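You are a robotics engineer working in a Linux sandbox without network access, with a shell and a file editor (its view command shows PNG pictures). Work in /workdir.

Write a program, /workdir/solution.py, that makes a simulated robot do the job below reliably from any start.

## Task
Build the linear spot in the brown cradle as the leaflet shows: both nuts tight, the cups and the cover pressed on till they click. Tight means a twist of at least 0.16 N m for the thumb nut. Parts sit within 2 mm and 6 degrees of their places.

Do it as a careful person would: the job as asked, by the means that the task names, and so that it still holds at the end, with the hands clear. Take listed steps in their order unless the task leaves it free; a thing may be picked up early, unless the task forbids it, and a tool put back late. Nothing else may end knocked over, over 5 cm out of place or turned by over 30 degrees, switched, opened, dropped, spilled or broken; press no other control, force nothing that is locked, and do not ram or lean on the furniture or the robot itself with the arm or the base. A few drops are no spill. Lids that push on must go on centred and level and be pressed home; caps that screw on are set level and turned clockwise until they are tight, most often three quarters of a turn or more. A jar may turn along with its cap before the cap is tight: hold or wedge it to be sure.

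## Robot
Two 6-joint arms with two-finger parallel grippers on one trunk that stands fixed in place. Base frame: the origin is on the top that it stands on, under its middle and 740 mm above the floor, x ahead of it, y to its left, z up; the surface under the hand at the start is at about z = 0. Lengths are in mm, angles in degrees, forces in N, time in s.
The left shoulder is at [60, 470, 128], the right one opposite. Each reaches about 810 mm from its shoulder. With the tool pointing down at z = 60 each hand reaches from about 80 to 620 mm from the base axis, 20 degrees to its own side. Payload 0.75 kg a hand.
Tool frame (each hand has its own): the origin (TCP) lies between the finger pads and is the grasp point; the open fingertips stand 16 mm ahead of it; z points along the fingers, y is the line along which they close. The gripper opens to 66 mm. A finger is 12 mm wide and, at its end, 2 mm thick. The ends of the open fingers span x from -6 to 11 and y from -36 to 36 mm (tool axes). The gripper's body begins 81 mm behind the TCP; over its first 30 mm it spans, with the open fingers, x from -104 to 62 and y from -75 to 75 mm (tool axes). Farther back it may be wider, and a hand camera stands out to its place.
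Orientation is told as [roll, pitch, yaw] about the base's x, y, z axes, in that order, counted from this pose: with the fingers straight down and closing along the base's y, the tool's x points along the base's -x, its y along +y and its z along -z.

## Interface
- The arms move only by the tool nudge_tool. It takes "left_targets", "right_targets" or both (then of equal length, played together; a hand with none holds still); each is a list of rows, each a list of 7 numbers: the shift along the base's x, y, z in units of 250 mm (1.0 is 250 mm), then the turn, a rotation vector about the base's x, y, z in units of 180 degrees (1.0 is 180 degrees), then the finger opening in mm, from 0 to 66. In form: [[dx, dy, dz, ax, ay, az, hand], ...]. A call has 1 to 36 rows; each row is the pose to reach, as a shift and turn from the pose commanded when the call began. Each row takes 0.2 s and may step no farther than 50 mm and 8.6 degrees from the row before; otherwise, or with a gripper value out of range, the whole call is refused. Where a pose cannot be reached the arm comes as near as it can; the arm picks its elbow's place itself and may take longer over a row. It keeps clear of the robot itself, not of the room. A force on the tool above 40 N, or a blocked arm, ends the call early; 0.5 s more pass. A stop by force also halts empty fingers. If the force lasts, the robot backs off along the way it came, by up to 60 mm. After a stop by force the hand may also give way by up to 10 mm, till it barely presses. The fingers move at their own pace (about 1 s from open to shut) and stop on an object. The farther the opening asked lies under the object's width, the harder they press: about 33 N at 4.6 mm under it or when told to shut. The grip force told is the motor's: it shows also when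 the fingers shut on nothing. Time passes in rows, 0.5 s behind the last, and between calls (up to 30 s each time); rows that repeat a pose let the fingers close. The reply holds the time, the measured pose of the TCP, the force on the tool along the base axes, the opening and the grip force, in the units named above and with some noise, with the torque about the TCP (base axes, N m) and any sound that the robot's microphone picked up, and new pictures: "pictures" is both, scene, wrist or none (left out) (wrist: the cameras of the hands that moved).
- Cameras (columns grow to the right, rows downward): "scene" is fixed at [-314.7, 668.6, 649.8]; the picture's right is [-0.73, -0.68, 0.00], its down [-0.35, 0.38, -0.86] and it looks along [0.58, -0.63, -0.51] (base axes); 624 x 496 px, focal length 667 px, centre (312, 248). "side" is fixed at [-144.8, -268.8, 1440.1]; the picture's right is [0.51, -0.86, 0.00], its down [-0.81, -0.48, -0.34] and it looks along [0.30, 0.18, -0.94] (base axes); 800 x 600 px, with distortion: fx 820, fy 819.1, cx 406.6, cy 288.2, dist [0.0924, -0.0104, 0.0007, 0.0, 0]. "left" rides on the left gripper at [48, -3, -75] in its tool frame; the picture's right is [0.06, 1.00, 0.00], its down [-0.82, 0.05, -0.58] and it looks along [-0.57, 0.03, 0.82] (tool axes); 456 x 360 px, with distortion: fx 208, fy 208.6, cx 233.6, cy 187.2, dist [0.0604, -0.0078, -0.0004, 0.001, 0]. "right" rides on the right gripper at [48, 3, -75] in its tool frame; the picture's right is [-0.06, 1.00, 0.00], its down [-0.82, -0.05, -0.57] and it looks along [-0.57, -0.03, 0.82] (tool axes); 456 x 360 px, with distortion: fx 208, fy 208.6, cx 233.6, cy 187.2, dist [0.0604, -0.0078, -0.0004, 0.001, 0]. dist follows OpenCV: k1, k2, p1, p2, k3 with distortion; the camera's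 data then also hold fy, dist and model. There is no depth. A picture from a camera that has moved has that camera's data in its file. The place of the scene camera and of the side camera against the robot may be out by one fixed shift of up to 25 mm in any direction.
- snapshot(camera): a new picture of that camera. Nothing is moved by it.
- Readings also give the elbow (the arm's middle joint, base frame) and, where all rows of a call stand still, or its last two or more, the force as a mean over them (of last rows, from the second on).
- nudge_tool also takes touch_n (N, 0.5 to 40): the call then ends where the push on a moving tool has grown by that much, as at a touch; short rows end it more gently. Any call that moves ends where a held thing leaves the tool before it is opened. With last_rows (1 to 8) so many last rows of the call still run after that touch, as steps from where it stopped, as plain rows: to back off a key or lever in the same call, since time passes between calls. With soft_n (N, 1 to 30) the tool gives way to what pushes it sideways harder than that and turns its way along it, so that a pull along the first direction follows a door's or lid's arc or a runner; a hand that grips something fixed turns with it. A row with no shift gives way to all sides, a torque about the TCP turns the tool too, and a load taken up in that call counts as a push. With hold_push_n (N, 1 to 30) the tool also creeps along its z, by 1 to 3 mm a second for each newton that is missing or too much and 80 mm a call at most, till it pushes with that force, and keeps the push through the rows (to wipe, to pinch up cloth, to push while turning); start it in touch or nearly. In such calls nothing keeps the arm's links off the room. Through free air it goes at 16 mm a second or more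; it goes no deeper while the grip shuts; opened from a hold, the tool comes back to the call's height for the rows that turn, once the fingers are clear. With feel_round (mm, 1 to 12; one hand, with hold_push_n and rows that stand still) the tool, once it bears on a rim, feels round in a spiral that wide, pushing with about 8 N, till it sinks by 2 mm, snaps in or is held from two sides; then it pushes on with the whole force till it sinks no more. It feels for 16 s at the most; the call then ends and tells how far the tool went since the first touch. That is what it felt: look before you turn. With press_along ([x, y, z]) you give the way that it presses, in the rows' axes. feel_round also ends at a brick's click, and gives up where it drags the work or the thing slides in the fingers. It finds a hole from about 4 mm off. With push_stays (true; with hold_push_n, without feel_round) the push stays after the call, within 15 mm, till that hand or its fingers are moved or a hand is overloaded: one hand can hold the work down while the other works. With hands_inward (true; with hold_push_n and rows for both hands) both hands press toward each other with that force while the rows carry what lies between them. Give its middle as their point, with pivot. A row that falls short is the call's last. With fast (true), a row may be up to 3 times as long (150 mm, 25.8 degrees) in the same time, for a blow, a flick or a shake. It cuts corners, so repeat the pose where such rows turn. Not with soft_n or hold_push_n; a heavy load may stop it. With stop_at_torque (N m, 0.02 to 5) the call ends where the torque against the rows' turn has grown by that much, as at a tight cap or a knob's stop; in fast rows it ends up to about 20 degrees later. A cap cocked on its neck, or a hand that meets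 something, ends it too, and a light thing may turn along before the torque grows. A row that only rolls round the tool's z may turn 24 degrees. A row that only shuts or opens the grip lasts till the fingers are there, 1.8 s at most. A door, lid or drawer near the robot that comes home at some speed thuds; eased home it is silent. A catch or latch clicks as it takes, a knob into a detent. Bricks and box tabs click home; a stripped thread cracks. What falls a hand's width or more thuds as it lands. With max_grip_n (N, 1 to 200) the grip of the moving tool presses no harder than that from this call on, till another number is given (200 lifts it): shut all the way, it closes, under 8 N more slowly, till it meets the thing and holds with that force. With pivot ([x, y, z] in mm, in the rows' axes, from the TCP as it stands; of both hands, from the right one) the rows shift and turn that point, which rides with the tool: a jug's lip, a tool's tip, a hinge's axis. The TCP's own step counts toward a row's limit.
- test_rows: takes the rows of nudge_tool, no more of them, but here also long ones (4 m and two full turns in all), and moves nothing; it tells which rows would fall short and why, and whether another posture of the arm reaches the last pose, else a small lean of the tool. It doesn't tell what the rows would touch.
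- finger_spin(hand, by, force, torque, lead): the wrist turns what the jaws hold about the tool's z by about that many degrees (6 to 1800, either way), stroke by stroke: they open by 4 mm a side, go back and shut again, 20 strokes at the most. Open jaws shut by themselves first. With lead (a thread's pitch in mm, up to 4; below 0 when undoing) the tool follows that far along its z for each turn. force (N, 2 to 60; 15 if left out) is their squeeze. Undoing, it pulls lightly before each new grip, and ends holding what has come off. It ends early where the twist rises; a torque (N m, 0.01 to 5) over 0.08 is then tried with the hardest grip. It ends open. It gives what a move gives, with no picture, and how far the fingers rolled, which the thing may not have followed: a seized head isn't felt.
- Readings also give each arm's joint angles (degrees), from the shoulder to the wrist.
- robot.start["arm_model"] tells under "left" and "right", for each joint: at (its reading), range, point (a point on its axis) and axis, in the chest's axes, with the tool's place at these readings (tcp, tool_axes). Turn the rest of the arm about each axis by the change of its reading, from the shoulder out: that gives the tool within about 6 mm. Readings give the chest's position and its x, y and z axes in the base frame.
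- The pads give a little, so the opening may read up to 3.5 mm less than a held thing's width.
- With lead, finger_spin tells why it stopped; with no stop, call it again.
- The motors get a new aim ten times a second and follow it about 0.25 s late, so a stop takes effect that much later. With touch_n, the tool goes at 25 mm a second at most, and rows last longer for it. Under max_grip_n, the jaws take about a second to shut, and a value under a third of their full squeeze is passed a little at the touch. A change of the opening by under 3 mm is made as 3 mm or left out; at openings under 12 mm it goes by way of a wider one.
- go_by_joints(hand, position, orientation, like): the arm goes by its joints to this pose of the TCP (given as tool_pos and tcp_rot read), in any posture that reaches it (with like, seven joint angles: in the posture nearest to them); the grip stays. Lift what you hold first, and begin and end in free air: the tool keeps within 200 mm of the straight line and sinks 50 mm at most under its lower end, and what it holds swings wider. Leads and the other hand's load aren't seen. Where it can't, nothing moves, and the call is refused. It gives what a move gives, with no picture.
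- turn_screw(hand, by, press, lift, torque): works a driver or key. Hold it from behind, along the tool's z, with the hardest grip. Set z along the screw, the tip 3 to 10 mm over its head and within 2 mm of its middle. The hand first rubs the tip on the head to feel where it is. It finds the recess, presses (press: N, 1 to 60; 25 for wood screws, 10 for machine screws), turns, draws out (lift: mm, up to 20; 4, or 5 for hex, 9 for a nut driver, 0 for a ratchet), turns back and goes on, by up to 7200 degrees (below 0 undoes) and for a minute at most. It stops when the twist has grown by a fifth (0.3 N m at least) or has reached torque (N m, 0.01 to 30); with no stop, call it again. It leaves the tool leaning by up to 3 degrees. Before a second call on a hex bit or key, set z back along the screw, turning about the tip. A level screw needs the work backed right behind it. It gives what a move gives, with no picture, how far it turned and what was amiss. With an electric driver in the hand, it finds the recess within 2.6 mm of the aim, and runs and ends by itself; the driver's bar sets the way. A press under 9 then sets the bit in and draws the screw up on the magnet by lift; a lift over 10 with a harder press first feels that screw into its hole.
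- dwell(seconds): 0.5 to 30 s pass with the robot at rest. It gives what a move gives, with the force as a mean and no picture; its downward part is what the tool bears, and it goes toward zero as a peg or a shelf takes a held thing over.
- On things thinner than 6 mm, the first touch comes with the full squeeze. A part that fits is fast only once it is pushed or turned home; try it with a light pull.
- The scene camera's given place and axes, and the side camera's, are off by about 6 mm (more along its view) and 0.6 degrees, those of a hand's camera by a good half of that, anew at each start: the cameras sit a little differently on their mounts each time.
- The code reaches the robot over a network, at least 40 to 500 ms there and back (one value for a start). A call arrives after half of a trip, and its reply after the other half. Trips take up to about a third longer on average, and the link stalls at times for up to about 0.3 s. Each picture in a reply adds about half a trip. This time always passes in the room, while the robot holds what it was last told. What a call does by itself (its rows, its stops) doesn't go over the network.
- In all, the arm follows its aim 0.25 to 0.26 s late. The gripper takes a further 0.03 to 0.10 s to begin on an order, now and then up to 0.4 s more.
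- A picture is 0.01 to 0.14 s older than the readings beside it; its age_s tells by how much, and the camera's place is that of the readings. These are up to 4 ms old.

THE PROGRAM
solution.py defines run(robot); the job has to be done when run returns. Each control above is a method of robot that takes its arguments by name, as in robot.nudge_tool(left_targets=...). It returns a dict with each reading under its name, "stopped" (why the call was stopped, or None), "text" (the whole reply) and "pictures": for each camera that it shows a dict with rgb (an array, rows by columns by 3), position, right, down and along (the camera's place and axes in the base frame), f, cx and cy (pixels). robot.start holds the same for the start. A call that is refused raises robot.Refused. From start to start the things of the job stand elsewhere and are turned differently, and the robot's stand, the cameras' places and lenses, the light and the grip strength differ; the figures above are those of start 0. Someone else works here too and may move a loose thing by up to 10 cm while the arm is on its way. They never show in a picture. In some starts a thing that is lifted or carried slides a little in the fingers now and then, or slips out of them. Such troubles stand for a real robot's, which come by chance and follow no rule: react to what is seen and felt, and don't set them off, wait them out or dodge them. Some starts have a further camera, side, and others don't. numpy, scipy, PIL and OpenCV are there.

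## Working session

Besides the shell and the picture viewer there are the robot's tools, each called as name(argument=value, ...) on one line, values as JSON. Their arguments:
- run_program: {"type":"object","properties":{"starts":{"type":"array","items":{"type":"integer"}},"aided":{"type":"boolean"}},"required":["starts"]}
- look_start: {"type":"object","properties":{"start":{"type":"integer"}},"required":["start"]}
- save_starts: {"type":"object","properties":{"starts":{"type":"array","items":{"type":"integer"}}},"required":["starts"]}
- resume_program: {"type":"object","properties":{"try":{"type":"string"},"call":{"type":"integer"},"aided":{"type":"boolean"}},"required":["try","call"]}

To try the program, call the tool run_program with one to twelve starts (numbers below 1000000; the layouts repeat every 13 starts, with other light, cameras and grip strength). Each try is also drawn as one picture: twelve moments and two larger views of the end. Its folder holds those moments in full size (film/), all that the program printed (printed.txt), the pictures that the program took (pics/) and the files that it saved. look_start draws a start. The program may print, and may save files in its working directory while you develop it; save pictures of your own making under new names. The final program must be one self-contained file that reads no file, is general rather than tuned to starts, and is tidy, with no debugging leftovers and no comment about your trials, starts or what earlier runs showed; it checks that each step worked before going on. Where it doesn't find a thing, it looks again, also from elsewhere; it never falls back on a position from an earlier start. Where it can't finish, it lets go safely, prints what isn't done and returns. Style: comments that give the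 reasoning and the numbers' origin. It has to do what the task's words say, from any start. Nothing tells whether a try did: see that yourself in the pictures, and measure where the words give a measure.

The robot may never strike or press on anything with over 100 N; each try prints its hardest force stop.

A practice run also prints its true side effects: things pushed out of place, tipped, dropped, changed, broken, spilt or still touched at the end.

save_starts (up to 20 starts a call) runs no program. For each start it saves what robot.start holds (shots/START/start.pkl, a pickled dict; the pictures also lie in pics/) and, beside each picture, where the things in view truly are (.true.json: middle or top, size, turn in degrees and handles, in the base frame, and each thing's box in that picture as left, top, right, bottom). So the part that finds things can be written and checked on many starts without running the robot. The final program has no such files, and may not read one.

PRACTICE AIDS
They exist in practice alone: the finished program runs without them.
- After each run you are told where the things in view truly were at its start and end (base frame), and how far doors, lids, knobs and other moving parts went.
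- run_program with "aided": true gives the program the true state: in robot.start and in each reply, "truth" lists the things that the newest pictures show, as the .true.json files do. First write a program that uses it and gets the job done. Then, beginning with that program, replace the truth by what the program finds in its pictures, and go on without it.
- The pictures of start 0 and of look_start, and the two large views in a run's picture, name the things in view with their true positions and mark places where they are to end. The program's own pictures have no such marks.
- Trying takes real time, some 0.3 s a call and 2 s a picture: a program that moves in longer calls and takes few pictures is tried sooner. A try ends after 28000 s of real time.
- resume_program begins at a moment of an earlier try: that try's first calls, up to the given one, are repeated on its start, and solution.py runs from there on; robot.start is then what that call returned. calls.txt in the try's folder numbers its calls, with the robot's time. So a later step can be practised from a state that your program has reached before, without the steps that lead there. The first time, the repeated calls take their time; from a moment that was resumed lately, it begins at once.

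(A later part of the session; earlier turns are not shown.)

```bash
cd /workdir/dev; cat src/a_geom.py src/f_motion.py
```

```text
import copy
import math

import cv2
import numpy as np
from scipy.optimize import linear_sum_assignment
from scipy.spatial.transform import Rotation

# --------------------------------------------------------------------------------------
# Rigid poses: 4 x 4 matrices in mm. A twist is (shift in mm, rotation vector in radians).
# --------------------------------------------------------------------------------------
DEG = math.pi / 180
UP = np.array([0.0, 0.0, 1.0])


def unit(v):
    v = np.asarray(v, float)
    return v / np.maximum(np.linalg.norm(v, axis=-1, keepdims=True), 1e-12)


def wrap(angle, period=2 * math.pi):
    return (angle + period / 2) % period - period / 2


def shift(x, y=0.0, z=0.0):
    pose = np.eye(4)
    pose[:3, 3] = x if np.ndim(x) else (x, y, z)
    return pose


def turn(axis, angle):
    i, j = {'x': (1, 2), 'y': (2, 0), 'z': (0, 1)}[axis]
    pose = np.eye(4)
    pose[i, i] = pose[j, j] = math.cos(angle)
    pose[j, i] = math.sin(angle)
    pose[i, j] = -pose[j, i]
    return pose


def lying(x, y, yaw, z=0.0):
    return shift(x, y, z) @ turn('z', yaw)


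def yaw_of(pose):
    return math.atan2(pose[1, 0], pose[0, 0])


def inverse(pose):
    out = np.eye(4)
    out[:3, :3] = pose[:3, :3].T
    out[:3, 3] = -out[:3, :3] @ pose[:3, 3]
    return out


def carry(pose, points):
    return np.asarray(points, float) @ pose[:3, :3].T + pose[:3, 3]


def from_twist(twist):
    pose = shift(twist[:3])
    pose[:3, :3] = cv2.Rodrigues(np.array(twist[3:], float))[0]
    return pose


def to_twist(pose):
    return np.r_[pose[:3, 3], Rotation.from_matrix(pose[:3, :3]).as_rotvec()]


def difference(a, b):
    """The shift of the origin and the turn, in the outer axes, that take pose b to pose a."""
    return np.r_[a[:3, 3] - b[:3, 3], to_twist(a @ inverse(b))[3:]]


def adjoint(pose):
    """Turns a twist in the pose's own axes into the same motion in the outer axes."""
    rot = pose[:3, :3]
    out = np.kron(np.eye(2), rot)
    out[:3, 3:] = np.cross(pose[:3, 3], rot.T).T
    return out


def spread(mm, degrees):
    """Covariance of a pose from its standard errors, one for all axes or one for each."""
    return np.diag(np.r_[np.broadcast_to(mm, 3), np.broadcast_to(degrees, 3) * DEG] ** 2)



# --------------------------------------------------------------------------------------
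# Moving an arm. All poses are true ones; they are turned into commands at the last moment.
# --------------------------------------------------------------------------------------
REACH = 588.0           # shoulder to wrist; the straight arm is 606 long
JOINT_LOW = np.array([-170, -100, 8, -170, 12, -170]) * DEG
JOINT_HIGH = np.array([170, 68, 170, 170, 122, 170]) * DEG
STIFFNESS = np.array([43, 250, 227, 37, 45, 20]) * 1000.0     # N mm for a radian of lead
WEIGHTS = (5.8, 3.3, 4.4)       # N that the motors leave uncarried at elbow, wrist and hand
BAND = np.array([0.25, 0.40, 0.28, 0.14, 0.11, 0.29]) * DEG
CREEP_TIME = 14.0       # s; a stuck joint still creeps toward its command with this time constant
BAND_PER_SAG = np.array([0, 0.3, 0.2, 0, 0, 0])


def hand_pose(position, heading, tilt=0.0, roll=0.0):
    """Fingers down, the camera looking toward `heading`, the fingertips leaning that way by `tilt`."""
    return shift(np.array(position, float)) @ turn('z', heading) @ turn('y', -tilt) @ turn('x', roll) @ FINGERS_DOWN


class Trouble(Exception):
    """A step did not work as planned."""


class Link:
    """The robot and its newest reply, which holds the readings of both arms."""

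    def __init__(self, robot):
        self.robot, self.reply = robot, robot.start

    def call(self, name, **arguments):
        self.reply = getattr(self.robot, name)(**arguments)
        return self.reply


class Arm(Kinematics):
    """Each joint is a spring between command and link, with dry friction. So a command is the
    wanted angle, plus the spring's stretch under gravity and any wanted push, plus the friction's
    dead band in the way of travel."""

    def __init__(self, link, side):
        super().__init__(side, link.reply)
        self.link = link
        self.aim = self.read_pose(link.reply)           # the commanded pose, in the readings' terms
        self.lost = True                                # is that pose only an estimate?
        self.opening = 66.0
        self.trace = []
        self.held = self.hold = None                    # the part in the fingers, and its pose in the tool
        self.load = 0.0                                 # N, the weight of what the hand holds
        self.trim = np.zeros(6)                         # what the gravity model has been found to miss

    @property
    def angles(self):
        return self.read_angles(self.link.reply)

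    @property
    def tool(self):
        return self.chain(self.angles)[-1]

    @property
    def width(self):
        return self.link.reply[self.side + '_grip_width']

    def held_balls(self):
        return moved(self.hold, outline_balls(self.held.kind))

    def stretch(self, angles, force, point=(0, 0, 0)):
        """How far the commands must lead for the hand to exert a force at a point (tool axes)."""
        frames = self.chain(angles)
        return force @ self.motions(frames, carry(frames[-1], point))[:3] / STIFFNESS

    def sag(self, angles):
        frames = self.chain(angles)
        places = (frames[2][:3, 3], frames[4][:3, 3], carry(frames[5], (-10, 0, -120)), frames[5][:3, 3])
        torque = sum(weight * self.motions(frames, place)[2] * (np.arange(6) < joints)
                     for weight, place, joints in zip((*WEIGHTS, self.load), places, (2, 4, 6, 6)))
        return torque / STIFFNESS

    def rest(self, angles):
        """The command under which the arm stays where it is."""
        return angles + self.sag(angles) + self.trim

    def band(self, angles):
        return BAND + BAND_PER_SAG * np.abs(self.sag(angles))

    def strain(self, tool, spare=0.0):
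        """0 for an easy posture, more toward a straight arm or a joint's end, infinite beyond."""
        length = np.linalg.norm(carry(tool, (0, 0, -HAND)) - self.shoulder)
        if length > REACH - spare:
            return math.inf
        angles = self.angles_for(tool)
        room = np.minimum(angles - JOINT_LOW, JOINT_HIGH - angles) / DEG
        if room.min() < spare:
            return math.inf
        return (max(0.0, length - 540) / 25) ** 2 + (np.maximum(0, 1 - room / (15, 15, 15, 120, 12, 90)) ** 2).sum() * 3

    def raised(self, tool, height):
        """The pose lifted to at least that height, and drawn in as far as the reach demands."""
        tool = shift(0, 0, max(0.0, height - tool[2, 3])) @ tool
        wrist = carry(tool, (0, 0, -HAND)) - self.shoulder
        excess = math.hypot(*wrist[:2]) - math.sqrt((REACH - 1) ** 2 - wrist[2] ** 2)
        return shift(-unit(wrist * (1, 1, 0)) * max(0.0, excess)) @ tool

    def polar(self, tool):
        """Azimuth, radius and height about the shoulder, lean, and roll. Blending these keeps a
        path within reach and the wrist's roll off its end stops."""
        x, y = tool[:2, 3] - self.shoulder[:2]
        azimuth = math.atan2(y, x)
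        local = FINGERS_DOWN @ turn('z', -azimuth) @ tool
        lean = unit(np.cross(UP, local[:3, 2])) * math.acos(min(1.0, local[2, 2]))
        roll = yaw_of(inverse(from_twist(np.r_[0, 0, 0, lean])) @ local)
        return np.r_[azimuth, math.hypot(x, y), tool[2, 3], lean[:2], roll]

    def from_polar(self, polar):
        azimuth, radius, height, lean_x, lean_y, roll = polar
        return (lying(*self.shoulder[:2], azimuth, height) @ shift(radius) @ FINGERS_DOWN
                @ from_twist([0, 0, 0, lean_x, lean_y, 0]) @ turn('z', roll))

    def path(self, goal, start=None, step=28.0):
        """Poses for the rows to a goal, starting and ending gently."""
        a, b = self.polar(self.tool if start is None else start), self.polar(goal)
        change = b - a
        length = math.hypot(change[0] * max(a[1], b[1]), change[1], change[2])
        swing = abs(change[5] - change[0]) + math.hypot(*change[3:5]) * 1.5
        count = max(1, math.ceil(max(length / step, swing / (6 * DEG))))
        part = np.arange(1, count + 1) / count
        return [self.from_polar(a + change * t) for t in part - 0.25 * np.sin(2 * math.pi * part) / (2 * math.pi)]

    def command(self, commands, opening=None, **options):
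        """One call, with a row for each set of joint commands."""
        self.opening = self.opening if opening is None else float(np.clip(opening, 0, 66))
        aims = [self.chain(angles, False)[-1] for angles in commands] or [self.aim]
        rows = [[*difference(aim, self.aim) / np.repeat((250, math.pi), 3), self.opening] for aim in aims]
        options.setdefault('pictures', 'none')
        reply = self.link.call('nudge_tool', **{self.side + '_targets': np.array(rows).tolist()}, **options)
        self.aim = aims[-1]
        short = [name for name in reply if 'out of reach' in name]
        if reply['stopped'] or short:
            self.lose_aim()
            raise Trouble(reply['stopped'] or short[0])
        return reply

    def lose_aim(self):
        self.aim, self.lost = self.chain(self.rest(self.angles), False)[-1], True

    def reset(self, tool):
        """Rows are relative, and the command is not told. Only this move sets it outright."""
        self.aim = self.chain(self.rest(self.angles_for(tool)), False)[-1]
        orientation = Rotation.from_matrix((self.aim @ FINGERS_DOWN)[:3, :3]).as_euler('xyz', degrees=True)
        self.link.call('go_by_joints', hand=self.side, position=self.aim[:3, 3].tolist(), orientation=orientation.tolist())
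        self.lost = False

    def follow(self, poses, opening=None, **options):
        """The arm trails by 0.25 s, so the last pose is held for two more rows. Then the lead is
        taken back, or the joints would creep on by it."""
        before, lead, commands = self.angles, np.zeros(6), []
        for pose in poses:
            angles = self.angles_for(pose)
            lead = np.clip(lead + 5 * (angles - before), -self.band(angles), self.band(angles))
            commands.append(self.rest(angles) + lead)
            before = angles
        commands += [commands[-1]] * 2 + [self.rest(before)]
        while len(commands) > 36:
            self.command(commands[:30], opening)
            commands = commands[30:]
        return self.command(commands, opening, **options)

    def go(self, goal, opening=None, step=28.0, **options):
        return self.follow(self.path(goal, step=step), opening, **options)

    def look(self):
        """A row that stands still brings the joint readings with the picture; a snapshot does not."""
        return HandPicture(self, self.command([], pictures='wrist'))

    def grip(self, opening, **options):
        self.command([], opening, **options)
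        return self.width

    def offset(self, goal, point):
        """What a point of the hand (tool axes) lacks to its goal once the shoulder has taken it to
        the goal's height: x, y and turn about z; their slopes to the joints; the joints' own errors."""
        frames = self.chain(self.angles)
        here = frames[-1] @ shift(np.array(point, float))
        gap = difference(goal @ shift(np.array(point, float)), here)
        slopes = self.motions(frames, here[:3, 3])
        level = (np.eye(6) - np.outer(slopes[:, 1], np.eye(6)[2]) / slopes[2, 1])[[0, 1, 5]]
        return level @ gap, level @ slopes, np.linalg.solve(slopes, gap)

    def settle(self, goal, within=0.3, point=(0, 0, 0), twist=1.0 * DEG, tries=10):
        """Lines a point of the hand up with its goal, so that the shoulder alone can lower it
        there. A joint that breaks loose jumps by 1 to 2 mm at the hand, so small errors are worked
        off by creep, with all joints leaning on their dead bands in the helpful direction."""
        for _ in range(tries):
            angles, (gap, slopes, errors) = self.angles, self.offset(goal, point)
            band = self.band(angles)
            loose = np.abs(errors) > np.array([0.2, np.inf, 0.8, 0.6, 0.9, np.inf]) * DEG
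            loose[5] = abs(gap[2]) > twist + 0.15 * DEG
            if math.hypot(*gap[:2]) < within and abs(gap[2]) < twist and not loose.any():
                return True
            if math.hypot(*gap[:2]) > 2.0:
                loose |= np.abs(errors) > np.array([0.15, np.inf, 0.25, 0.2, 0.2, np.inf]) * DEG
            if loose.any():
                change = errors * loose
                change[1] = errors[1] - self.angles_for(goal)[1] + angles[1]
                lead = np.sign(change) * band * loose
                self.command([self.rest(angles + change) + lead * part for part in (0.7, 1, 1, 1, 0)])
                self.trim += 0.3 * np.clip(angles + change - self.angles, -band, band) * loose
                self.trace.append(('slip', gap, change, self.angles - angles))
                continue
            gap[2] *= abs(gap[2]) > twist / 2
            change = band ** 2 * (slopes.T @ np.linalg.solve((slopes * band ** 2) @ slopes.T, gap))
            seconds = np.clip(CREEP_TIME * np.abs(change / band)[[0, 2, 3, 4]].max(), 1.5, 6.0)
            lead = np.clip(change * CREEP_TIME / seconds, -0.9 * band, 0.9 * band)
            self.command([self.rest(angles) + lead] * int(seconds / 0.2) + [self.rest(angles)])
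            missed = lead - (self.angles - angles) * CREEP_TIME / seconds
            self.trim += np.clip(missed, -band, band) * seconds / (seconds + 10)
            self.trace.append(('creep', gap, lead, self.angles - angles, seconds))
        return False

    def lower(self, height, point=(0, 0, 0), speed=10.0, **options):
        """Takes a point of the hand to a height by the shoulder alone. The other joints stay stuck,
        which keeps the line that `settle` found. Gives the height reached."""
        angles = self.angles
        frames = self.chain(angles)
        here = carry(frames[-1], point)
        change = np.eye(6)[1] * (height - here[2]) / self.motions(frames, here)[2, 1]
        lead = np.sign(change) * self.band(angles)
        count = int(np.clip(abs(height - here[2]) / speed / 0.2, 2, 30))
        rows = [self.rest(angles + change * k / count) + lead * min(1, k / 2) for k in range(1, count + 1)]
        self.command(rows + rows[-1:] * 2, **options)
        return carry(self.tool, point)[2]

    def relax(self):
        self.command([self.rest(self.angles)] * 2)

    def push(self, force, point=(0, 0, 0), seconds=2.0, **options):
        """Loads the joints' springs just as a force at the point needs, so the hand does not lean
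        sideways on the work. The force is eased off again in the same call."""
        angles = self.angles
        lead = self.stretch(angles, np.array(force, float), point)
        ramp = np.r_[np.linspace(0, 1, int(seconds / 0.2) + 1)[1:], 1, 1, 1]
        return self.command([self.rest(angles) + lead * part for part in ramp], **options)
```

```bash
cd /workdir/dev; cat src/d_parts.py src/h_plan.py
```

```text
# --------------------------------------------------------------------------------------
# The parts. Sizes were measured in close pictures. Each frame has its origin at the middle of
# the underside and its x along the part.
# --------------------------------------------------------------------------------------
PLATE_TOP = 10.0


def plate_shape(top, foot):
    return Shape().box(-145, 145, -40, 50, 0, PLATE_TOP, 2.0, top=top, foot=foot, upright=0)


def with_stops(shape):
    def stop(half, inner, outer):
        block = Shape().line((-half, outer, 18), (half, outer, 18), (0, -6, 0), (0, 0, -8))
        for x in (-half, half):
            block.line((x, inner, 18), (x, outer, 18), (-x, 0, 0), (0, 0, -8))
        return block.solid(-half, half, inner, outer, PLATE_TOP, 18)

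    for angle in (0, math.pi):
        shape.join(stop(14, 115.5, 121.5), turn('z', angle + math.pi / 2))
        for x in (-85, 85):
            shape.join(stop(12, 20.5, 26.5), turn('z', angle) @ shift(x))
    return shape


def with_letters(shape):
    """The straight strokes of the print on the plate."""
    for x in (69.02, 61.19, 57.78, 51.86, 48.40, 30.49, 9.18, -11.64, -48.02, -56.53, -64.35):
        for side in (-0.92, 0.92):
            shape.line((x + side, 37, PLATE_TOP), (x + side, 45.8, PLATE_TOP), (-2 * side, 0, 0), (4 * side, 0, 0), 0, 0.5)
    bars = {45.8: ((64, 70), (42.5, 49), (-54.3, -47.5), (-62.3, -56), (-70.2, -64)),
            37.0: ((42.7, 49), (-15.5, -8), (-54, -47.5), (3.5, 9.5), (25, 31), (-32.5, -27))}
    for y, spans in bars.items():
        inward = 1.5 * np.sign(41.4 - y)
        for x0, x1 in spans:
            shape.line((x0, y, PLATE_TOP), (x1, y, PLATE_TOP), (0, inward, 0), (0, -3 * inward, 0))
    return shape


STUDS, CELLS, TABS = (-98, 98), (-64, -32, 0, 32, 64), (-127.2, 127.2)


def sink_shape():
    """The fins hide the foot's edge. The studs' tapered tips, the ledges and the tabs have little contrast."""
    shape = Shape().box(-113, 113, -17.8, 17.8, 0, 29.7, foot=0, upright=0.3)
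    for stud, angle in zip(STUDS, (0, math.pi)):
        shape.post(stud, 0, 2.5, 30, 52.5, top=0, foot=0.2)
        end = Shape().box(110, 135.2, -11, 11, 11.5, 14.5, top=0.3, foot=0, upright=0)
        shape.join(end.box(126, 128.5, -5.8, 5.8, 14.5, 29, top=0.5, foot=0, upright=0.5), turn('z', angle))
    return shape


def drilled(shape, places, radius, height, weight=1.0):
    """The lower rim shows through a hole, which the solid would hide: only the upper one counts."""
    for x in places:
        shape.ring((x, 0, height), radius, 5, -height, 0, weight)
    return shape


def strip_shape():
    shape = drilled(Shape().box(-110, 110, -15, 15, 0, 1.6, foot=0), STUDS, 3.75, 1.6)
    for x in CELLS:
        shape.outline_of(x - 4, x + 4, -4, 4, 2.4, -2, -0.8, 0, 0.3)
    return shape


def cup_shape():
    shape = Shape().ring((0, 0, 20), 13.8, -1.8, -20).ring((0, 0, 0), 13.8, -3.5, 20, 0, 0.5)
    shape.ring((0, 0, 20), 12.0, 1.8, -20, 0, 0.3)
    return shape.post(0, 0, 13.8, 0, 20, top=0, foot=0)


def clip_shape():
    """The frame is that of the orange body; the wire loop points along +x."""
    shape = Shape().box(-6.4, 6.4, -11, 11, 0, 16, 0.4)
    return shape.outline_of(-2.1, 2.1, -6.6, 6.6, 16, 4, -16).solid(6.4, 33, -7.5, 7.5, 1, 3)


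SHAPES = {
    'cradle': with_letters(with_stops(plate_shape(0.15, 0))),      # the bevel blurs the outline
    'rails': Shape().box(229, 241, -62, 62, 0, 14).box(369, 381, -62, 62, 0, 14),    # in the cradle's frame
    'leaflet': Shape().box(0, 2, -211, 211, 0, 298, top=0.5, foot=1.0, upright=1.0),
    'sink': sink_shape(),
    'bar': drilled(Shape().box(-110, 110, -15, 15, 0, 4), STUDS, 3.7, 4),
    'strip': strip_shape(),
    'carrier': drilled(drilled(Shape().box(-110, 110, -16, 16, 0, 8), STUDS, 3.5, 8), CELLS, 8.34, 8),
    'nut': drilled(Shape().post(0, 0, 11.0, 0, 14), [0], 3.2, 14),
    'lens': Shape().post(0, 0, 10.3, 6, 15).post(0, 0, 7.6, 0, 6, top=0, foot=0.3, wall=0.3),
    'cup': cup_shape(),
    'clip': clip_shape(),
    'cover': drilled(Shape().box(-116.5, 116.5, -21.5, 21.5, 0, 38, 0.5), CELLS, 14.7, 38),
}
# The leaflet is an A3 board; its frame lies in its lower edge, with z up its face and x behind it.
LEAFLET_LEAN, LEAFLET_FOOT = 30.3 * DEG, 4.4
SIZES = {'sink': (226, 36, 30), 'bar': (220, 30, 4), 'strip': (220, 30, 1.6), 'carrier': (220, 32, 8),
         'nut': (22, 22, 14), 'lens': (20.6, 20.6, 15), 'cup': (27.6, 27.6, 20), 'clip': (12.8, 22, 16),
         'cover': (233, 43, 38), 'cradle': (290, 90, PLATE_TOP)}
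ROUND, FLAT = ('nut', 'lens', 'cup'), ('bar', 'strip', 'carrier')
# Colour against the table's, in logarithms (brightness, red over green, green over blue): the
# mean and the spread. Metal and gloss vary much in brightness.
TINTS = {'cradle': ((-0.35, 0.40, 0.24), (0.35, 0.13, 0.13)), 'sink': ((0.0, 0.11, -0.09), (0.8, 0.11, 0.075)),
         'bar': ((0.05, 0.50, 0.44), (0.7, 0.2, 0.16)), 'strip': ((0.07, -0.50, 0.32), (0.5, 0.28, 0.2)),
         'carrier': ((0.65, 0.09, 0.02), (0.3, 0.12, 0.1)), 'nut': ((0.15, 0.30, 0.95), (0.8, 0.22, 0.4)),
         'lens': ((0.47, 0.06, -0.05), (0.25, 0.1, 0.08)), 'cup': ((-1.8, 0.04, 0.0), (1.2, 0.3, 0.3)),
         'clip': ((-0.05, 0.66, 0.38), (0.6, 0.25, 0.3)), 'cover': ((0.62, 0.08, -0.02), (0.35, 0.12, 0.1))}


class Thing:
    def __init__(self, kind, pose, score=1.0):
        self.kind, self.pose, self.score, self.shape = kind, pose, score, SHAPES[kind]


def gather(things, weight=0.0):
    shape = Shape()
    for thing in things:
        shape.join(thing.shape, thing.pose, weight)
    return shape


# --------------------------------------------------------------------------------------
# Planning: what stands in the way, and how to reach, see and carry things past it.
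# --------------------------------------------------------------------------------------
TIP = np.array([2.5, 0.0, 17.0])        # the middle of the fingers' ends, in the tool's axes
APPROACH = 30.0                         # the straight way down to a grasp, clear of a small part
# The mast, and each arm's foot plate and column, as the pictures show them.
ROBOT = Shape().solid(-55, 55, -55, 55, 0, 900, True)
for _y in (-470, 470):
    ROBOT.solid(-40, 160, _y - 100, _y + 100, 0, 22, True).solid(-20, 140, _y - 80, _y + 80, 0, 200, True)
# The height of the fingertips over a part's underside. They stay above what it is set on.
GRIP_HEIGHTS = {'sink': 14, 'bar': 0.8, 'strip': 0.0, 'carrier': 2, 'nut': 2.5, 'lens': 7.8, 'cup': 7, 'clip': 5, 'cover': 20}


def outline_balls(kind):
    """Points on a part's hull, for its way past other things."""
    length, width, height = SIZES[kind]
    ends = {'sink': (-135, 135), 'clip': (-6.4, 33)}.get(kind, (-length / 2, length / 2))
    along = np.linspace(*ends, 2 + int(length / 25))
    return np.array([(x, y, z, 0) for x in along for y in (-width / 2, width / 2) for z in (0, height)])


def turns_of(kind):
    """The turns that leave a part as it is."""
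    return [turn('z', angle * DEG) for angle in range(0, 360, 15 if kind in ROUND else 360 if kind == 'clip' else 180)]


def grasps_of(thing):
    """Tool poses in the part's frame, each with a cost. The pads stay upright; the tool leans
    only along them. Its tip's edge is level at 5 degrees. A nut has to be on the roll axis."""
    kind, height = thing.kind, GRIP_HEIGHTS[thing.kind]
    if kind == 'nut':
        return [(0.0, hand_pose((0, 0, height + TIP[2]), 0.0))]
    if kind in ('bar', 'strip') and thing.pose[2, 3] > 5:
        height = -2.0
    offsets = (0, -15, 15, -30, 30) if SIZES[kind][0] > 100 else (0,)
    return [(abs(tilt - 5) / 12 + (offset / (12 if kind in ('sink', 'bar') else 20)) ** 2,
             shift(offset, 0, height + 0.07 * abs(tilt - 5)) @ hand_pose((0, 0, 0), heading, tilt * DEG) @ shift(-TIP))
            for tilt in (-19, -11, -3, 5, 13, 21, 29) for offset in offsets
            for heading in ((0.0, math.pi) if kind == 'clip' else (0.0,))]


class Transfer:
    """One arm's way to take a part from one pose to another without letting go."""

    def __init__(self, cost, arm, grasp, source, goal, gap):
        self.cost, self.arm, self.grasp, self.source, self.goal, self.gap = cost, arm, grasp, source, goal, gap


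class Room:
    def __init__(self, arms):
        self.arms = arms
        self.fixed, self.built, self.loose = [], [], []

    def things(self, without=None):
        return [thing for thing in self.fixed + self.built + self.loose if thing is not without]

    def solids(self, without=None):
        shape = gather(self.things(without)).join(ROBOT, weight=0)
        for cradle in self.fixed[:1]:
            shape.join(Shape().solid(-145, 145, -40, 50, 0, PLATE_TOP), cradle.pose, 0)
        return shape

    @staticmethod
    def clearance(solids, poses, balls, others=None):
        """For each tool pose, the least gap from its balls to the solids and to the other balls."""
        poses = np.array(poses)
        centres = np.einsum('nij,mj->nmi', poses[:, :3, :3], balls[:, :3]) + poses[:, None, :3, 3]
        gaps = solids.distance(centres)
        for *centre, radius in () if others is None else others:
            gaps = np.minimum(gaps, np.linalg.norm(centres - centre, axis=2) - radius - 15)
        return (gaps - balls[:, 3]).min(1)

    @staticmethod
    def balls_of(arm):
        frames = arm.chain(arm.angles)
        balls = hand_balls(arm.opening) if arm.held is None else np.vstack([hand_balls(arm.width), arm.held_balls()])
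        return np.vstack([moved(frames[-1], balls), arm_balls(frames)[3:]])

    def best_turns(self, arm, thing, pose, gaps, rise):
        """For each grasp, the cheapest of the part's equal turns at a pose: cost, pose, finger gap."""
        grasps, solids = grasps_of(thing), self.solids(thing)
        options = [(index, pose @ spin) for index in range(len(grasps)) for spin in turns_of(thing.kind)]
        strains = [max(arm.strain(shift(0, 0, z) @ at @ grasps[index][1], 2) for z in (0, rise)) for index, at in options]
        options = [(strain, *option) for strain, option in zip(strains, options) if strain < math.inf]
        best = [(math.inf, None, 0)] * len(grasps)
        for gap in gaps if options else ():
            tools = [at @ grasps[index][1] for _, index, at in options]
            balls = hand_balls(SIZES[thing.kind][1] + 2 * gap)
            fingers = self.clearance(solids, tools, balls[balls[:, 3] == 0])
            body = self.clearance(solids, tools, balls[balls[:, 3] > 0])
            for (strain, index, at), finger, bulk in zip(options, fingers, body):
                cost = strain + (gaps[0] - gap) / 3 + max(0, 7 - finger) ** 2 / 10 + max(0, 25 - bulk) ** 2 / 50
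                if finger > -1.0 and bulk > 6 and cost < best[index][0]:
                    best[index] = (cost, at, gap)
        return best

    def transfers(self, things, goals, rise):
        """The cheapest direct transfer, or None, for each part (rows) and goal (columns)."""
        table = [[None] * len(goals) for _ in things]
        for arm in self.arms:
            places = [self.best_turns(arm, things[0], goal, (3.0,), rise) for goal in goals]
            for row, thing in zip(table, things):
                picks = self.best_turns(arm, thing, thing.pose, (9.0, 6.0, 3.5), APPROACH)
                for column, place in enumerate(places):
                    for (extra, grasp), (pick_cost, source, gap), (cost, goal, _) in zip(grasps_of(thing), picks, place):
                        cost = extra + pick_cost + 1.5 * cost
                        if cost < (row[column].cost if row[column] else math.inf):
                            row[column] = Transfer(cost, arm, grasp, source, goal, gap)
        return table

    def route(self, arm, goal, opening):
        """Poses from where the hand is to a goal: up, across and down. The way is as low as the
        things allow, so that what slips out does not fall far."""
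        balls = hand_balls(max(opening, arm.width))
        if arm.held is not None:
            balls = np.vstack([hand_balls(arm.width), arm.held_balls()])
        solids, others, start = self.solids(arm.held), self.balls_of(arm.other), arm.tool
        ends = self.clearance(solids, [start, goal], balls, others)
        depth = start[2, 3] - moved(start, balls)[:, 2].min()
        best = (-math.inf, None)
        for height in (28, 48, 70, 95, 125, 160, 200):
            up, over = arm.raised(start, height + depth), arm.raised(goal, height + depth)
            middle = (arm.polar(up) + arm.polar(over)) / 2
            for radius in (None, 400, 300):
                stops = [up, over] if radius is None else [up, arm.from_polar(np.r_[middle[0], radius, middle[2:]]), over]
                across = [pose for a, b in zip(stops, stops[1:]) for pose in arm.path(b, a, 12)]
                legs = (arm.path(up, start, 12), across, arm.path(goal, over, 12))
                if any(arm.strain(pose, -3) == math.inf for leg in legs for pose in leg[::2]):
                    continue
                needed = (min(10, ends[0] - 2), min(10, ends.max()), min(10, ends[1] - 2))
                margin = min(self.clearance(solids, leg, balls, others).min() - need for leg, need in zip(legs, needed))
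                if margin > best[0]:
                    stops = [start, *stops, goal]
                    best = (margin, [pose for a, b in zip(stops, stops[1:]) if np.abs(a - b).max() > 0.01
                                     for pose in arm.path(b, a)])
                if margin >= 0:
                    return best[1]
        if best[0] < -6:
            raise Trouble('no free way for the %s arm' % arm.side)
        return best[1]

    def viewpoint(self, arm, target, ways, distance, others=None, seed=0):
        """A tool pose from which the camera sees a point, clear of its own fingers and the other
        hand, as nearly as can be from one of the given directions and at the given distance."""
        others = self.balls_of(arm.other) if others is None else others
        random, options = np.random.default_rng(seed), []
        for _ in range(2500):
            way = unit(ways[random.integers(len(ways))])
            toward = unit(way + random.normal(0, 0.25, 3))
            away = distance * random.uniform(0.9, 1.5)
            tilt, swing = random.uniform(-15, 45) * DEG, random.uniform(-math.pi, math.pi)
            tool = hand_pose((0, 0, 0), swing, tilt)
            camera = tool @ arm.camera_on_tool()
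            x, y, z = -toward @ camera[:3, :3]
            # The part of the picture above the fingers, with a margin for the target's size.
            if z > 0 and abs(x / z) < 0.6 and -0.6 < y / z < -0.28:
                tool[:3, 3] = target + toward * away - camera[:3, 3]
                sight = target + toward * np.linspace(25, away, 12)[:, None]
                hidden = (np.linalg.norm(sight[:, None] - others[:, :3], axis=2) < others[:, 3] + 6).any()
                cost = arm.strain(tool, 3) / 3 + 12 * (1 - way @ toward) + 4 * (away / distance - 1) + abs(x / z)
                if tool[2, 3] > 62 and cost < math.inf and not hidden:
                    options.append((cost, tool))
        options.sort(key=lambda option: option[0])
        gaps = self.clearance(self.solids(), [tool for _, tool in options], hand_balls(66), others) if options else ()
        return next((tool for (_, tool), gap in zip(options, gaps) if gap > 14), None)
```

```bash
cd /workdir/dev; cat src/i_job.py x3.py rec.py last.py
```

```text
# --------------------------------------------------------------------------------------
# The job.
# --------------------------------------------------------------------------------------
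# In the leaflet's order: the places along the cradle, the height of the seated underside, and
# the height of the underside when the part first meets what guides it.
STEPS = {'sink': ((0,), 10.0, 18.0), 'bar': ((0,), 40.0, 64.0), 'strip': ((0,), 44.0, 64.0),
         'carrier': ((0,), 45.6, 64.0), 'nut': (STUDS, 53.6, 64.0), 'lens': (CELLS, 47.6, 53.6),
         'cup': (CELLS, 53.6, 62.6), 'clip': (TABS, 24.0, 39.5), 'cover': ((0,), 37.0, 74.0)}
LOADS = {'sink': 3.0, 'bar': 2.0, 'carrier': 0.4, 'cover': 0.6}         # N, from the arm's sag
HOVER = 5.0
# Radius about the shoulder, tilt and azimuths whose pictures cover an arm's half of the table.
SURVEY = ((235, 0, (15, -35, -85)), (390, 0, (-75, -35, 5)), (470, 15, (-5, -35, -65)))


def note(*words):
    print(*words)


def gap_of(a, b):
    twist = to_twist(inverse(b) @ a)
    return np.r_[twist[:3], twist[3:] / DEG]


class Job:
    def __init__(self, robot):
        self.link = Link(robot)
        self.arms = [Arm(self.link, side) for side in ('left', 'right')]
        self.arms[0].other, self.arms[1].other = self.arms[::-1]
        self.room = Room(self.arms)

    @property
    def cradle(self):
        return self.room.fixed[0].pose

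    # ---- Moving about ----
    @staticmethod
    def parking(arm):
        return arm.from_polar([0, 250, 190, 0, 0, 0])

    def travel(self, arm, goal, opening=None):
        if arm.lost:
            arm.reset(shift(0, 0, 5) @ arm.tool)
        arm.follow(self.room.route(arm, goal, opening or arm.opening), opening)

    def park(self, arm):
        if np.linalg.norm(arm.tool[:3, 3] - self.parking(arm)[:3, 3]) > 20:
            self.travel(arm, self.parking(arm))

    # ---- Looking ----
    def sweep(self, arm):
        """At 200 mm the hand passes over everything, the leaflet included."""
        pictures = []
        for radius, tilt, azimuths in SURVEY:
            for azimuth in np.array(azimuths) * DEG * arm.sign:
                place = arm.shoulder[:2] + radius * np.array([math.cos(azimuth), math.sin(azimuth)])
                self.travel(arm, hand_pose((*place, 200), azimuth, tilt * DEG), 66)
                pictures.append(arm.look())
        self.park(arm)
        return pictures

    def study_cradle(self, arm, seed):
        """Pictures of the cradle with the wrist bent many ways, which tells its joints' errors apart."""
        random, poses, solids = np.random.default_rng(seed), [], self.room.solids()
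        for _ in range(3000):
            tool = hand_pose((0, 0, 0), -arm.sign * random.uniform(-50, 170) * DEG,
                             random.uniform(-10, 35) * DEG, random.uniform(-20, 20) * DEG)
            target = carry(self.cradle, (arm.sign * np.sign(self.cradle[1, 0]) * random.uniform(0, 100), 15, PLATE_TOP))
            tool[:3, 3] = target - carry(tool @ arm.mount, unit((0, -0.35, 1)) * random.uniform(160, 240))
            # Uncalibrated, the hand may be 25 mm off, and the tallest part has 54.
            if (len(poses) < 10 and tool[2, 3] > 95 and arm.strain(tool, 6) < math.inf
                    and self.room.clearance(solids, [tool], hand_balls(66))[0] > 50):
                poses.append(tool)
        pictures = []
        for tool in sorted(poses, key=lambda pose: arm.polar(pose)[5]):
            self.travel(arm, tool)
            pictures.append(arm.look())
        self.park(arm)
        return pictures

    def survey(self):
        for arm in self.arms:
            arm.reset(self.parking(arm))
        pictures = []
        for arm in self.arms:
            own = self.sweep(arm)
            arm.table_colour = np.median([np.median(picture.rgb[picture.clear], 0) for picture in own], 0)
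            pictures += own
        top = TopView(pictures)
        cradle, leaflet = Thing('cradle', top.cradle()), Thing('leaflet', top.leaflet())
        self.room.fixed = [cradle, leaflet]
        for seed, arm in enumerate(self.arms):
            pictures += self.study_cradle(arm, seed)
        score = calibrate(self.arms, pictures, cradle)
        top = TopView(pictures)
        leaflet.pose = Fit(views_of(pictures, leaflet.pose, 20), leaflet.shape, top.leaflet(), spread(5, 2), (7, 4, 2)).pose
        rails = Thing('rails', cradle.pose)
        self.room.fixed.append(rails)
        # The distinct ones go first and rule out their places for the others.
        for kind in ('strip', 'bar', 'cover', 'carrier', 'sink', 'nut', 'clip', 'cup', 'lens'):
            self.room.loose += top.parts(kind, len(STEPS[kind][0]), self.room.solids())
        sightings = [(picture, cradle, cradle.shape) for picture in pictures]
        for thing in self.room.loose:
            if thing.kind not in ('bar', 'strip', 'sink') and abs(thing.pose[2, 3]) < 6:
                thing.pose = lying(*thing.pose[:2, 3], yaw_of(thing.pose))
                sightings += [(picture, thing, thing.shape) for picture, _ in views_of(pictures, thing.pose)]
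        note('calibration', round(score, 2), round(adjust(self.arms, sightings, (4, 2.5, 1.5, 1.5)), 2), cradle.pose[:2, 3],
             [(thing.kind, round(thing.score, 2)) for thing in self.room.loose if thing.score < 0.8], len(self.room.loose))
        rails.pose = cradle.pose
        for thing in self.room.loose:
            thing.pose = Fit(views_of(pictures, thing.pose), thing.shape, thing.pose, spread(2, 1), (3, 1.5, 1.5)).pose

    def steadied(self, picture, near):
        """A camera's pose, corrected by where the picture shows the cradle and what is built on it."""
        frame = shift(near)
        shape = Shape().join(gather(self.room.fixed[:1] + self.room.built, 1.0), inverse(frame))
        cover = gather(self.room.loose)
        fit = Fit([(picture, picture.pose)], shape, frame, spread(0.4, 0.12), (2.5, 1.5, 1.5), cover)
        note('   steadied', picture.arm.side, gap_of(fit.pose, frame), round(fit.score, 2), round(fit.count))
        return picture, frame @ inverse(fit.pose) @ picture.pose

    # ---- Taking ----
    def take(self, thing, transfer):
        arm, width = transfer.arm, SIZES[thing.kind][1]
        thing.pose = transfer.source
        self.park(arm.other)
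        self.travel(arm, shift(0, 0, APPROACH) @ thing.pose @ transfer.grasp, min(66, width + 30))
        self.refit(thing, arm.look(), spread((1.5, 1.5, 0.5), (0.5, 0.5, 2)))
        tool = thing.pose @ transfer.grasp
        arm.grip(width + 2 * transfer.gap)
        arm.go(shift(0, 0, 6) @ tool, step=10)
        self.refit(thing, arm.look(), spread((0.7, 0.7, 0.4), (0.4, 0.4, 1)))
        tool = thing.pose @ transfer.grasp
        arm.settle(tool, 0.6, TIP, 2 * DEG)
        height = carry(tool, TIP)[2]
        arm.lower(height - 1.5 * (height < 1.2), TIP)
        arm.relax()
        note('  at grasp', gap_of(arm.tool, tool))
        arm.grip(0)
        note('  width', arm.width)
        if abs(arm.width - width + 1.2) > 3.2:
            raise Trouble('the fingers did not close on the ' + thing.kind)
        arm.held, arm.hold, arm.load = thing, inverse(arm.tool) @ thing.pose, LOADS.get(thing.kind, 0.1)
        self.in_hand(arm, spread((0.5, 2, 0.5), (1, 0.5, 2)))
        tool = shift(0, 0, APPROACH) @ arm.tool
        arm.go(tool, step=10)
        note('  lifted', (arm.angles - arm.angles_for(tool)) / DEG)
        self.in_hand(arm, spread(0.7, 1))

    def refit(self, thing, picture, doubt):
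        fit = Fit([(picture, picture.pose)], thing.shape, thing.pose, doubt, cover=gather(self.room.things(thing)))
        note('  refit', thing.kind, gap_of(fit.pose, thing.pose), round(fit.score, 2), round(fit.count))
        if fit.score < 0.55:
            raise Trouble('the %s is not where it was' % thing.kind)
        thing.pose = fit.pose

    def in_hand(self, arm, doubt):
        picture = arm.look()
        fit = Fit([(picture, arm.camera_on_tool())], arm.held.shape, arm.hold, doubt, (4, 2, 1.5))
        note('  in hand', gap_of(fit.pose, arm.hold), round(fit.score, 2), round(fit.count), arm.width)
        arm.hold = fit.pose
        arm.held.pose = picture.tool @ arm.hold

    # ---- Placing ----
    def watch(self, arm, goal, depth):
        """Brings the other camera to where it sees the part from the side and from above."""
        thing, watcher = arm.held, arm.other
        reach = 95 * (SIZES[thing.kind][0] > 100)
        target = carry(goal, (reach * np.sign(goal[1, 0]) * watcher.sign, 0, depth + SIZES[thing.kind][2] / 2))
        across = self.cradle[:3, 1]
        others = np.vstack([self.room.balls_of(arm) + (0, 0, z, 0) for z in (-depth, 0, APPROACH)])
        tool = self.room.viewpoint(watcher, target, (across + UP, -across + UP), 135, others)
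        if tool is not None:
            self.travel(watcher, tool, 66)
            note('  watch', watcher.pose_note() if 0 else (tool @ watcher.camera_on_tool())[:3, 3] - target)
        return tool is not None

    def measure(self, arm, goal, doubt, watched):
        """Finds the held part against the assembly, and so how the hand in effect holds it."""
        thing = arm.held
        pictures = [camera.look() for camera in ([arm.other] if watched else []) + [arm]]
        thing.pose = pictures[-1].tool @ arm.hold
        views = [self.steadied(picture, goal[:3, 3]) for picture in pictures]
        cover = gather(self.room.things(thing))
        for view in views:
            fit = Fit([view], thing.shape, thing.pose, doubt, (5, 3, 1.5), cover)
            note('   alone', gap_of(fit.pose, thing.pose), round(fit.score, 2), round(fit.count))
        fit = Fit(views, thing.shape, thing.pose, doubt, (5, 3, 1.5, 1.5), cover)
        note('  measured', gap_of(fit.pose, thing.pose), round(fit.score, 2), 'off', gap_of(fit.pose, goal))
        thing.pose, arm.hold = fit.pose, inverse(pictures[-1].tool) @ fit.pose

    def line_up(self, arm, goal):
        """Leaves the part hovering so that the shoulder lowers it straight onto its guides."""
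        kind = arm.held.kind
        depth = STEPS[kind][2] - STEPS[kind][1]
        meet = shift(0, 0, depth) @ goal
        self.travel(arm, shift(0, 0, HOVER + 12) @ meet @ inverse(arm.hold))
        self.in_hand(arm, spread(1, 1.5))
        arm.go(shift(0, 0, HOVER) @ meet @ inverse(arm.hold), step=6)
        watched = self.watch(arm, goal, depth + HOVER)
        for doubt in (spread((2.5, 1, 1), 1), spread(0.4, 0.4)):
            self.measure(arm, meet, doubt, watched)
            arm.trace = []
            done = arm.settle(meet @ inverse(arm.hold), 0.25, arm.hold[:3, 3], (0.15 if SIZES[kind][0] > 100 else 2) * DEG)
            note('  settled', done, ''.join(step[0][0] for step in arm.trace), arm.offset(meet @ inverse(arm.hold), arm.hold[:3, 3])[0] / (1, 1, DEG))
        return watched

    def lower_to(self, arm, goal, height, **options):
        arm.lower(goal[2, 3] + height, arm.hold[:3, 3], **options)
        note('  lowered to', height, gap_of(arm.tool @ arm.hold, goal), self.link.reply[arm.side + '_wrist_force'])
        return (arm.tool @ arm.hold)[2, 3] - goal[2, 3]

    def release(self, arm):
        thing = arm.held
        thing.pose, arm.held, arm.load = arm.tool @ arm.hold, None, 0.0
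        arm.relax()
        arm.grip(SIZES[thing.kind][1] + 7)
        arm.go(shift(0, 0, APPROACH) @ arm.tool, step=8)

    def inspect(self, arm, thing, goal, watched):
        arm.grip(66)
        thing.pose = goal
        views = [self.steadied(camera.look(), goal[:3, 3]) for camera in ([arm.other] if watched else []) + [arm]]
        fit = Fit(views, thing.shape, goal, spread(1.5, 1.5), (4, 2.5, 1.5), gather(self.room.things(thing)))
        note('  seat', gap_of(fit.pose, goal), round(fit.score, 2), round(fit.count))
        return fit

    def goals(self, kind):
        places, height, _ = STEPS[kind]
        base = self.cradle
        for thing in self.room.built:
            if thing.kind == 'sink' or (thing.kind == 'carrier' and kind in ('lens', 'cup')):
                base = lying(*thing.pose[:2, 3], yaw_of(thing.pose))
        goals = [base @ shift(x, 0, height) @ turn('z', math.pi * (x < 0)) for x in places]
        taken = [thing.pose[:2, 3] for thing in self.room.built if thing.kind == kind]
        return [goal for goal in goals if all(np.linalg.norm(goal[:2, 3] - place) > 12 for place in taken)]

    def choose(self, kind):
        """Pairs the loose parts with the free places so that few need a second hand."""
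        things, goals = [thing for thing in self.room.loose if thing.kind == kind], self.goals(kind)
        table = self.room.transfers(things, goals, STEPS[kind][2] - STEPS[kind][1] + HOVER + 12)
        costs = np.array([[min(transfer.cost, 40) if transfer else 50 for transfer in row] for row in table])
        row, column = min(zip(*linear_sum_assignment(costs)), key=lambda pair: costs[pair])
        return things[row], goals[column], table[row][column]
def run(robot):
  R,job=restore(robot,'012_start0','survey')
  try:
    for kind in ('sink','bar','strip','carrier'):
      R.tag=kind
      for attempt in range(2):
        thing,goal,tr=job.choose(kind);arm=tr.arm;print(kind,R.n,round(job.link.reply['t']),arm.side,tr.cost,tr.grasp[:3,3],tr.gap)
        try: job.take(thing,tr);break
        except Trouble as e:
          print(e);job.travel(arm,shift(0,0,120)@arm.tool,66);job.room.loose.remove(thing);job.room.loose+=TopView([arm.look()]).parts(kind,1,job.room.solids())
      goal=tr.goal;w=job.line_up(arm,goal);d=STEPS[kind][2]-STEPS[kind][1]
      R.keep(kind+'_hover',(job,arm,goal,w))
      h=job.lower_to(arm,goal,d);h=job.lower_to(arm,goal,d-5)
      if h>d-2: print('BLOCKED');arm.look();arm.other.look();return
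      arm.go(shift(0,0,-1.5)@goal@inverse(arm.hold),step=3);print(' down',gap_of(arm.tool@arm.hold,goal))
      job.release(arm);f=job.inspect(arm,thing,goal,w);thing.pose=lying(*f.pose[:2,3],yaw_of(f.pose),goal[2,3]);job.room.loose.remove(thing);job.room.built.append(thing)
      R.keep(kind,job)
  except Exception: print(traceback.format_exc())
  finally:R.save()
import pickle, time as _time, glob, numpy as np, traceback, io
np.set_printoptions(suppress=True, precision=2, linewidth=170)
class Rec:
    """Wraps the robot: logs every call, saves checkpoints."""
    def __init__(s, robot, base=0):
        s._r = robot; s.start = robot.start; s.Refused = robot.Refused; s.log = []; s.tag = ''; s.base = base; s.first = dict(robot.start)
    def __getattr__(s, name):
        if name.startswith('_'): raise AttributeError(name)
        f = getattr(s._r, name)
        def call(**kw):
            t = _time.time()
            try: rep = f(**kw)
            except s.Refused as e:
                print('REFUSED', s.n, name, e); raise
            s.log.append((s.tag, name, kw, dict(rep), _time.time() - t))
            if rep.get('stopped'): print('STOP', s.n, s.tag, rep['stopped'])
            odd = {k: v for k, v in rep.items() if k not in s.first and k not in ('stopped', 'pictures', 'text') and 'allow a turn' not in k and 'mean force' not in k}
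            if odd: print('  #', s.n, odd)
            return rep
        return call
    @property
    def n(s): return s.base + len(s.log)
    def save(s): pickle.dump((s.first, s.log, s.base), open('log.pkl', 'wb'))
    def keep(s, name, state):
        class P(pickle.Pickler):
            def persistent_id(self, o): return 'robot' if o is s else None
        with open(f'ck_{name}.pkl', 'wb') as f: P(f).dump((s.n, s.first, state))
        print('CHECKPOINT', name, s.n)
def restore(robot, run, name):
    R = Rec(robot)
    class U(pickle.Unpickler):
        def persistent_load(self, p): return R
    R.base, R.first, state = U(open(sorted(glob.glob(f'/workdir/runs/{run}*'))[0] + f'/ck_{name}.pkl', 'rb')).load()
    return R, state
from dv import *
run=sys.argv[1] if len(sys.argv)>1 and sys.argv[1]!='-' else os.path.basename(sorted(glob.glob('/workdir/runs/*'))[-1])
print(run);print(open(sorted(glob.glob(f'/workdir/runs/{run}*'))[0]+'/out.txt').read()[-7000:])
start,L,arms=loadrun(run);V=handpics(L,arms)
if len(sys.argv)>2:V=eval('V['+sys.argv[2]+']') if ':' in sys.argv[2] else [p for p in V if p.call in eval(sys.argv[2])]
if V:sheet([bgr(p,.75)[:300] for p in V[-20:]],'v/a.png',4 if len(V)>4 else 2,1 if len(V)>4 else 2,[f'{p.call} {p.tag}' for p in V[-20:]])
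```

resume_program(try="014_start0", call=267)

```text
start 0: the program ran to its end; ended at 746 s after 73 calls; force stops 0; side effects: ls nut1 is still touched; picture: runs/016_start0/film.png
truly, at the start (base frame, mm): heat sink middle [77.0, 219.0, 27.0], turned 77.0 degrees; copper bar middle [220.0, 327.0, 2.0], turned -98.0 degrees; led strip middle [362.0, 295.0, 15.0], turned -90.0 degrees; lens carrier middle [450.0, 237.0, 4.0], turned 155.0 degrees; spring clip middle [563.0, -363.0, 8.0], turned 99.0 degrees; spring clip middle [292.0, -386.0, 8.0], turned -79.0 degrees; cell lens middle [113.0, -3.0, 8.0], turned -161.0 degrees; cell lens middle [256.0, -12.0, 8.0], turned -151.0 degrees; cell lens middle [467.0, -465.0, 8.0], turned 14.0 degrees; cell lens middle [462.0, 24.0, 8.0], turned -163.0 degrees; thumb nut middle [268.0, 160.0, 7.0], turned 98.0 degrees; thumb nut middle [434.0, 72.0, 7.0], turned 114.0 degrees; glare cup middle [491.0, -43.0, 10.0], turned -69.0 degrees; glare cup middle [385.0, -164.0, 10.0], turned -94.0 degrees; glare cup middle [219.0, -342.0, 10.0], turned 174.0 degrees; glare cup middle [325.0, -279.0, 10.0], turned 169.0 degrees
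truly, at the end (base frame, mm): heat sink middle [330.0, -10.0, 37.0], turned 90.0 degrees; copper bar middle [330.0, -10.0, 42.0], turned -90.0 degrees; led strip middle [330.0, -10.0, 45.0], turned -90.0 degrees; lens carrier middle [330.0, -10.0, 50.0], turned 90.0 degrees; spring clip middle [563.0, -363.0, 8.0], turned 99.0 degrees; spring clip middle [292.0, -386.0, 8.0], turned -79.0 degrees; cell lens middle [113.0, -3.0, 8.0], turned -161.0 degrees; cell lens middle [467.0, -465.0, 8.0], turned 14.0 degrees; thumb nut middle [330.0, 88.0, 62.0], turned 145.0 degrees; thumb nut middle [434.0, 72.0, 7.0], turned 114.0 degrees; glare cup middle [491.0, -43.0, 10.0], turned -69.0 degrees; glare cup middle [385.0, -164.0, 10.0], turned -94.0 degrees; glare cup middle [219.0, -342.0, 10.0], turned 174.0 degrees; glare cup middle [325.0, -279.0, 10.0], turned 169.0 degrees; glare cup middle [265.0, -178.0, 10.0], turned -26.0 degrees; spot cover middle [439.0, -305.0, 19.0], turned -91.0 degrees
```

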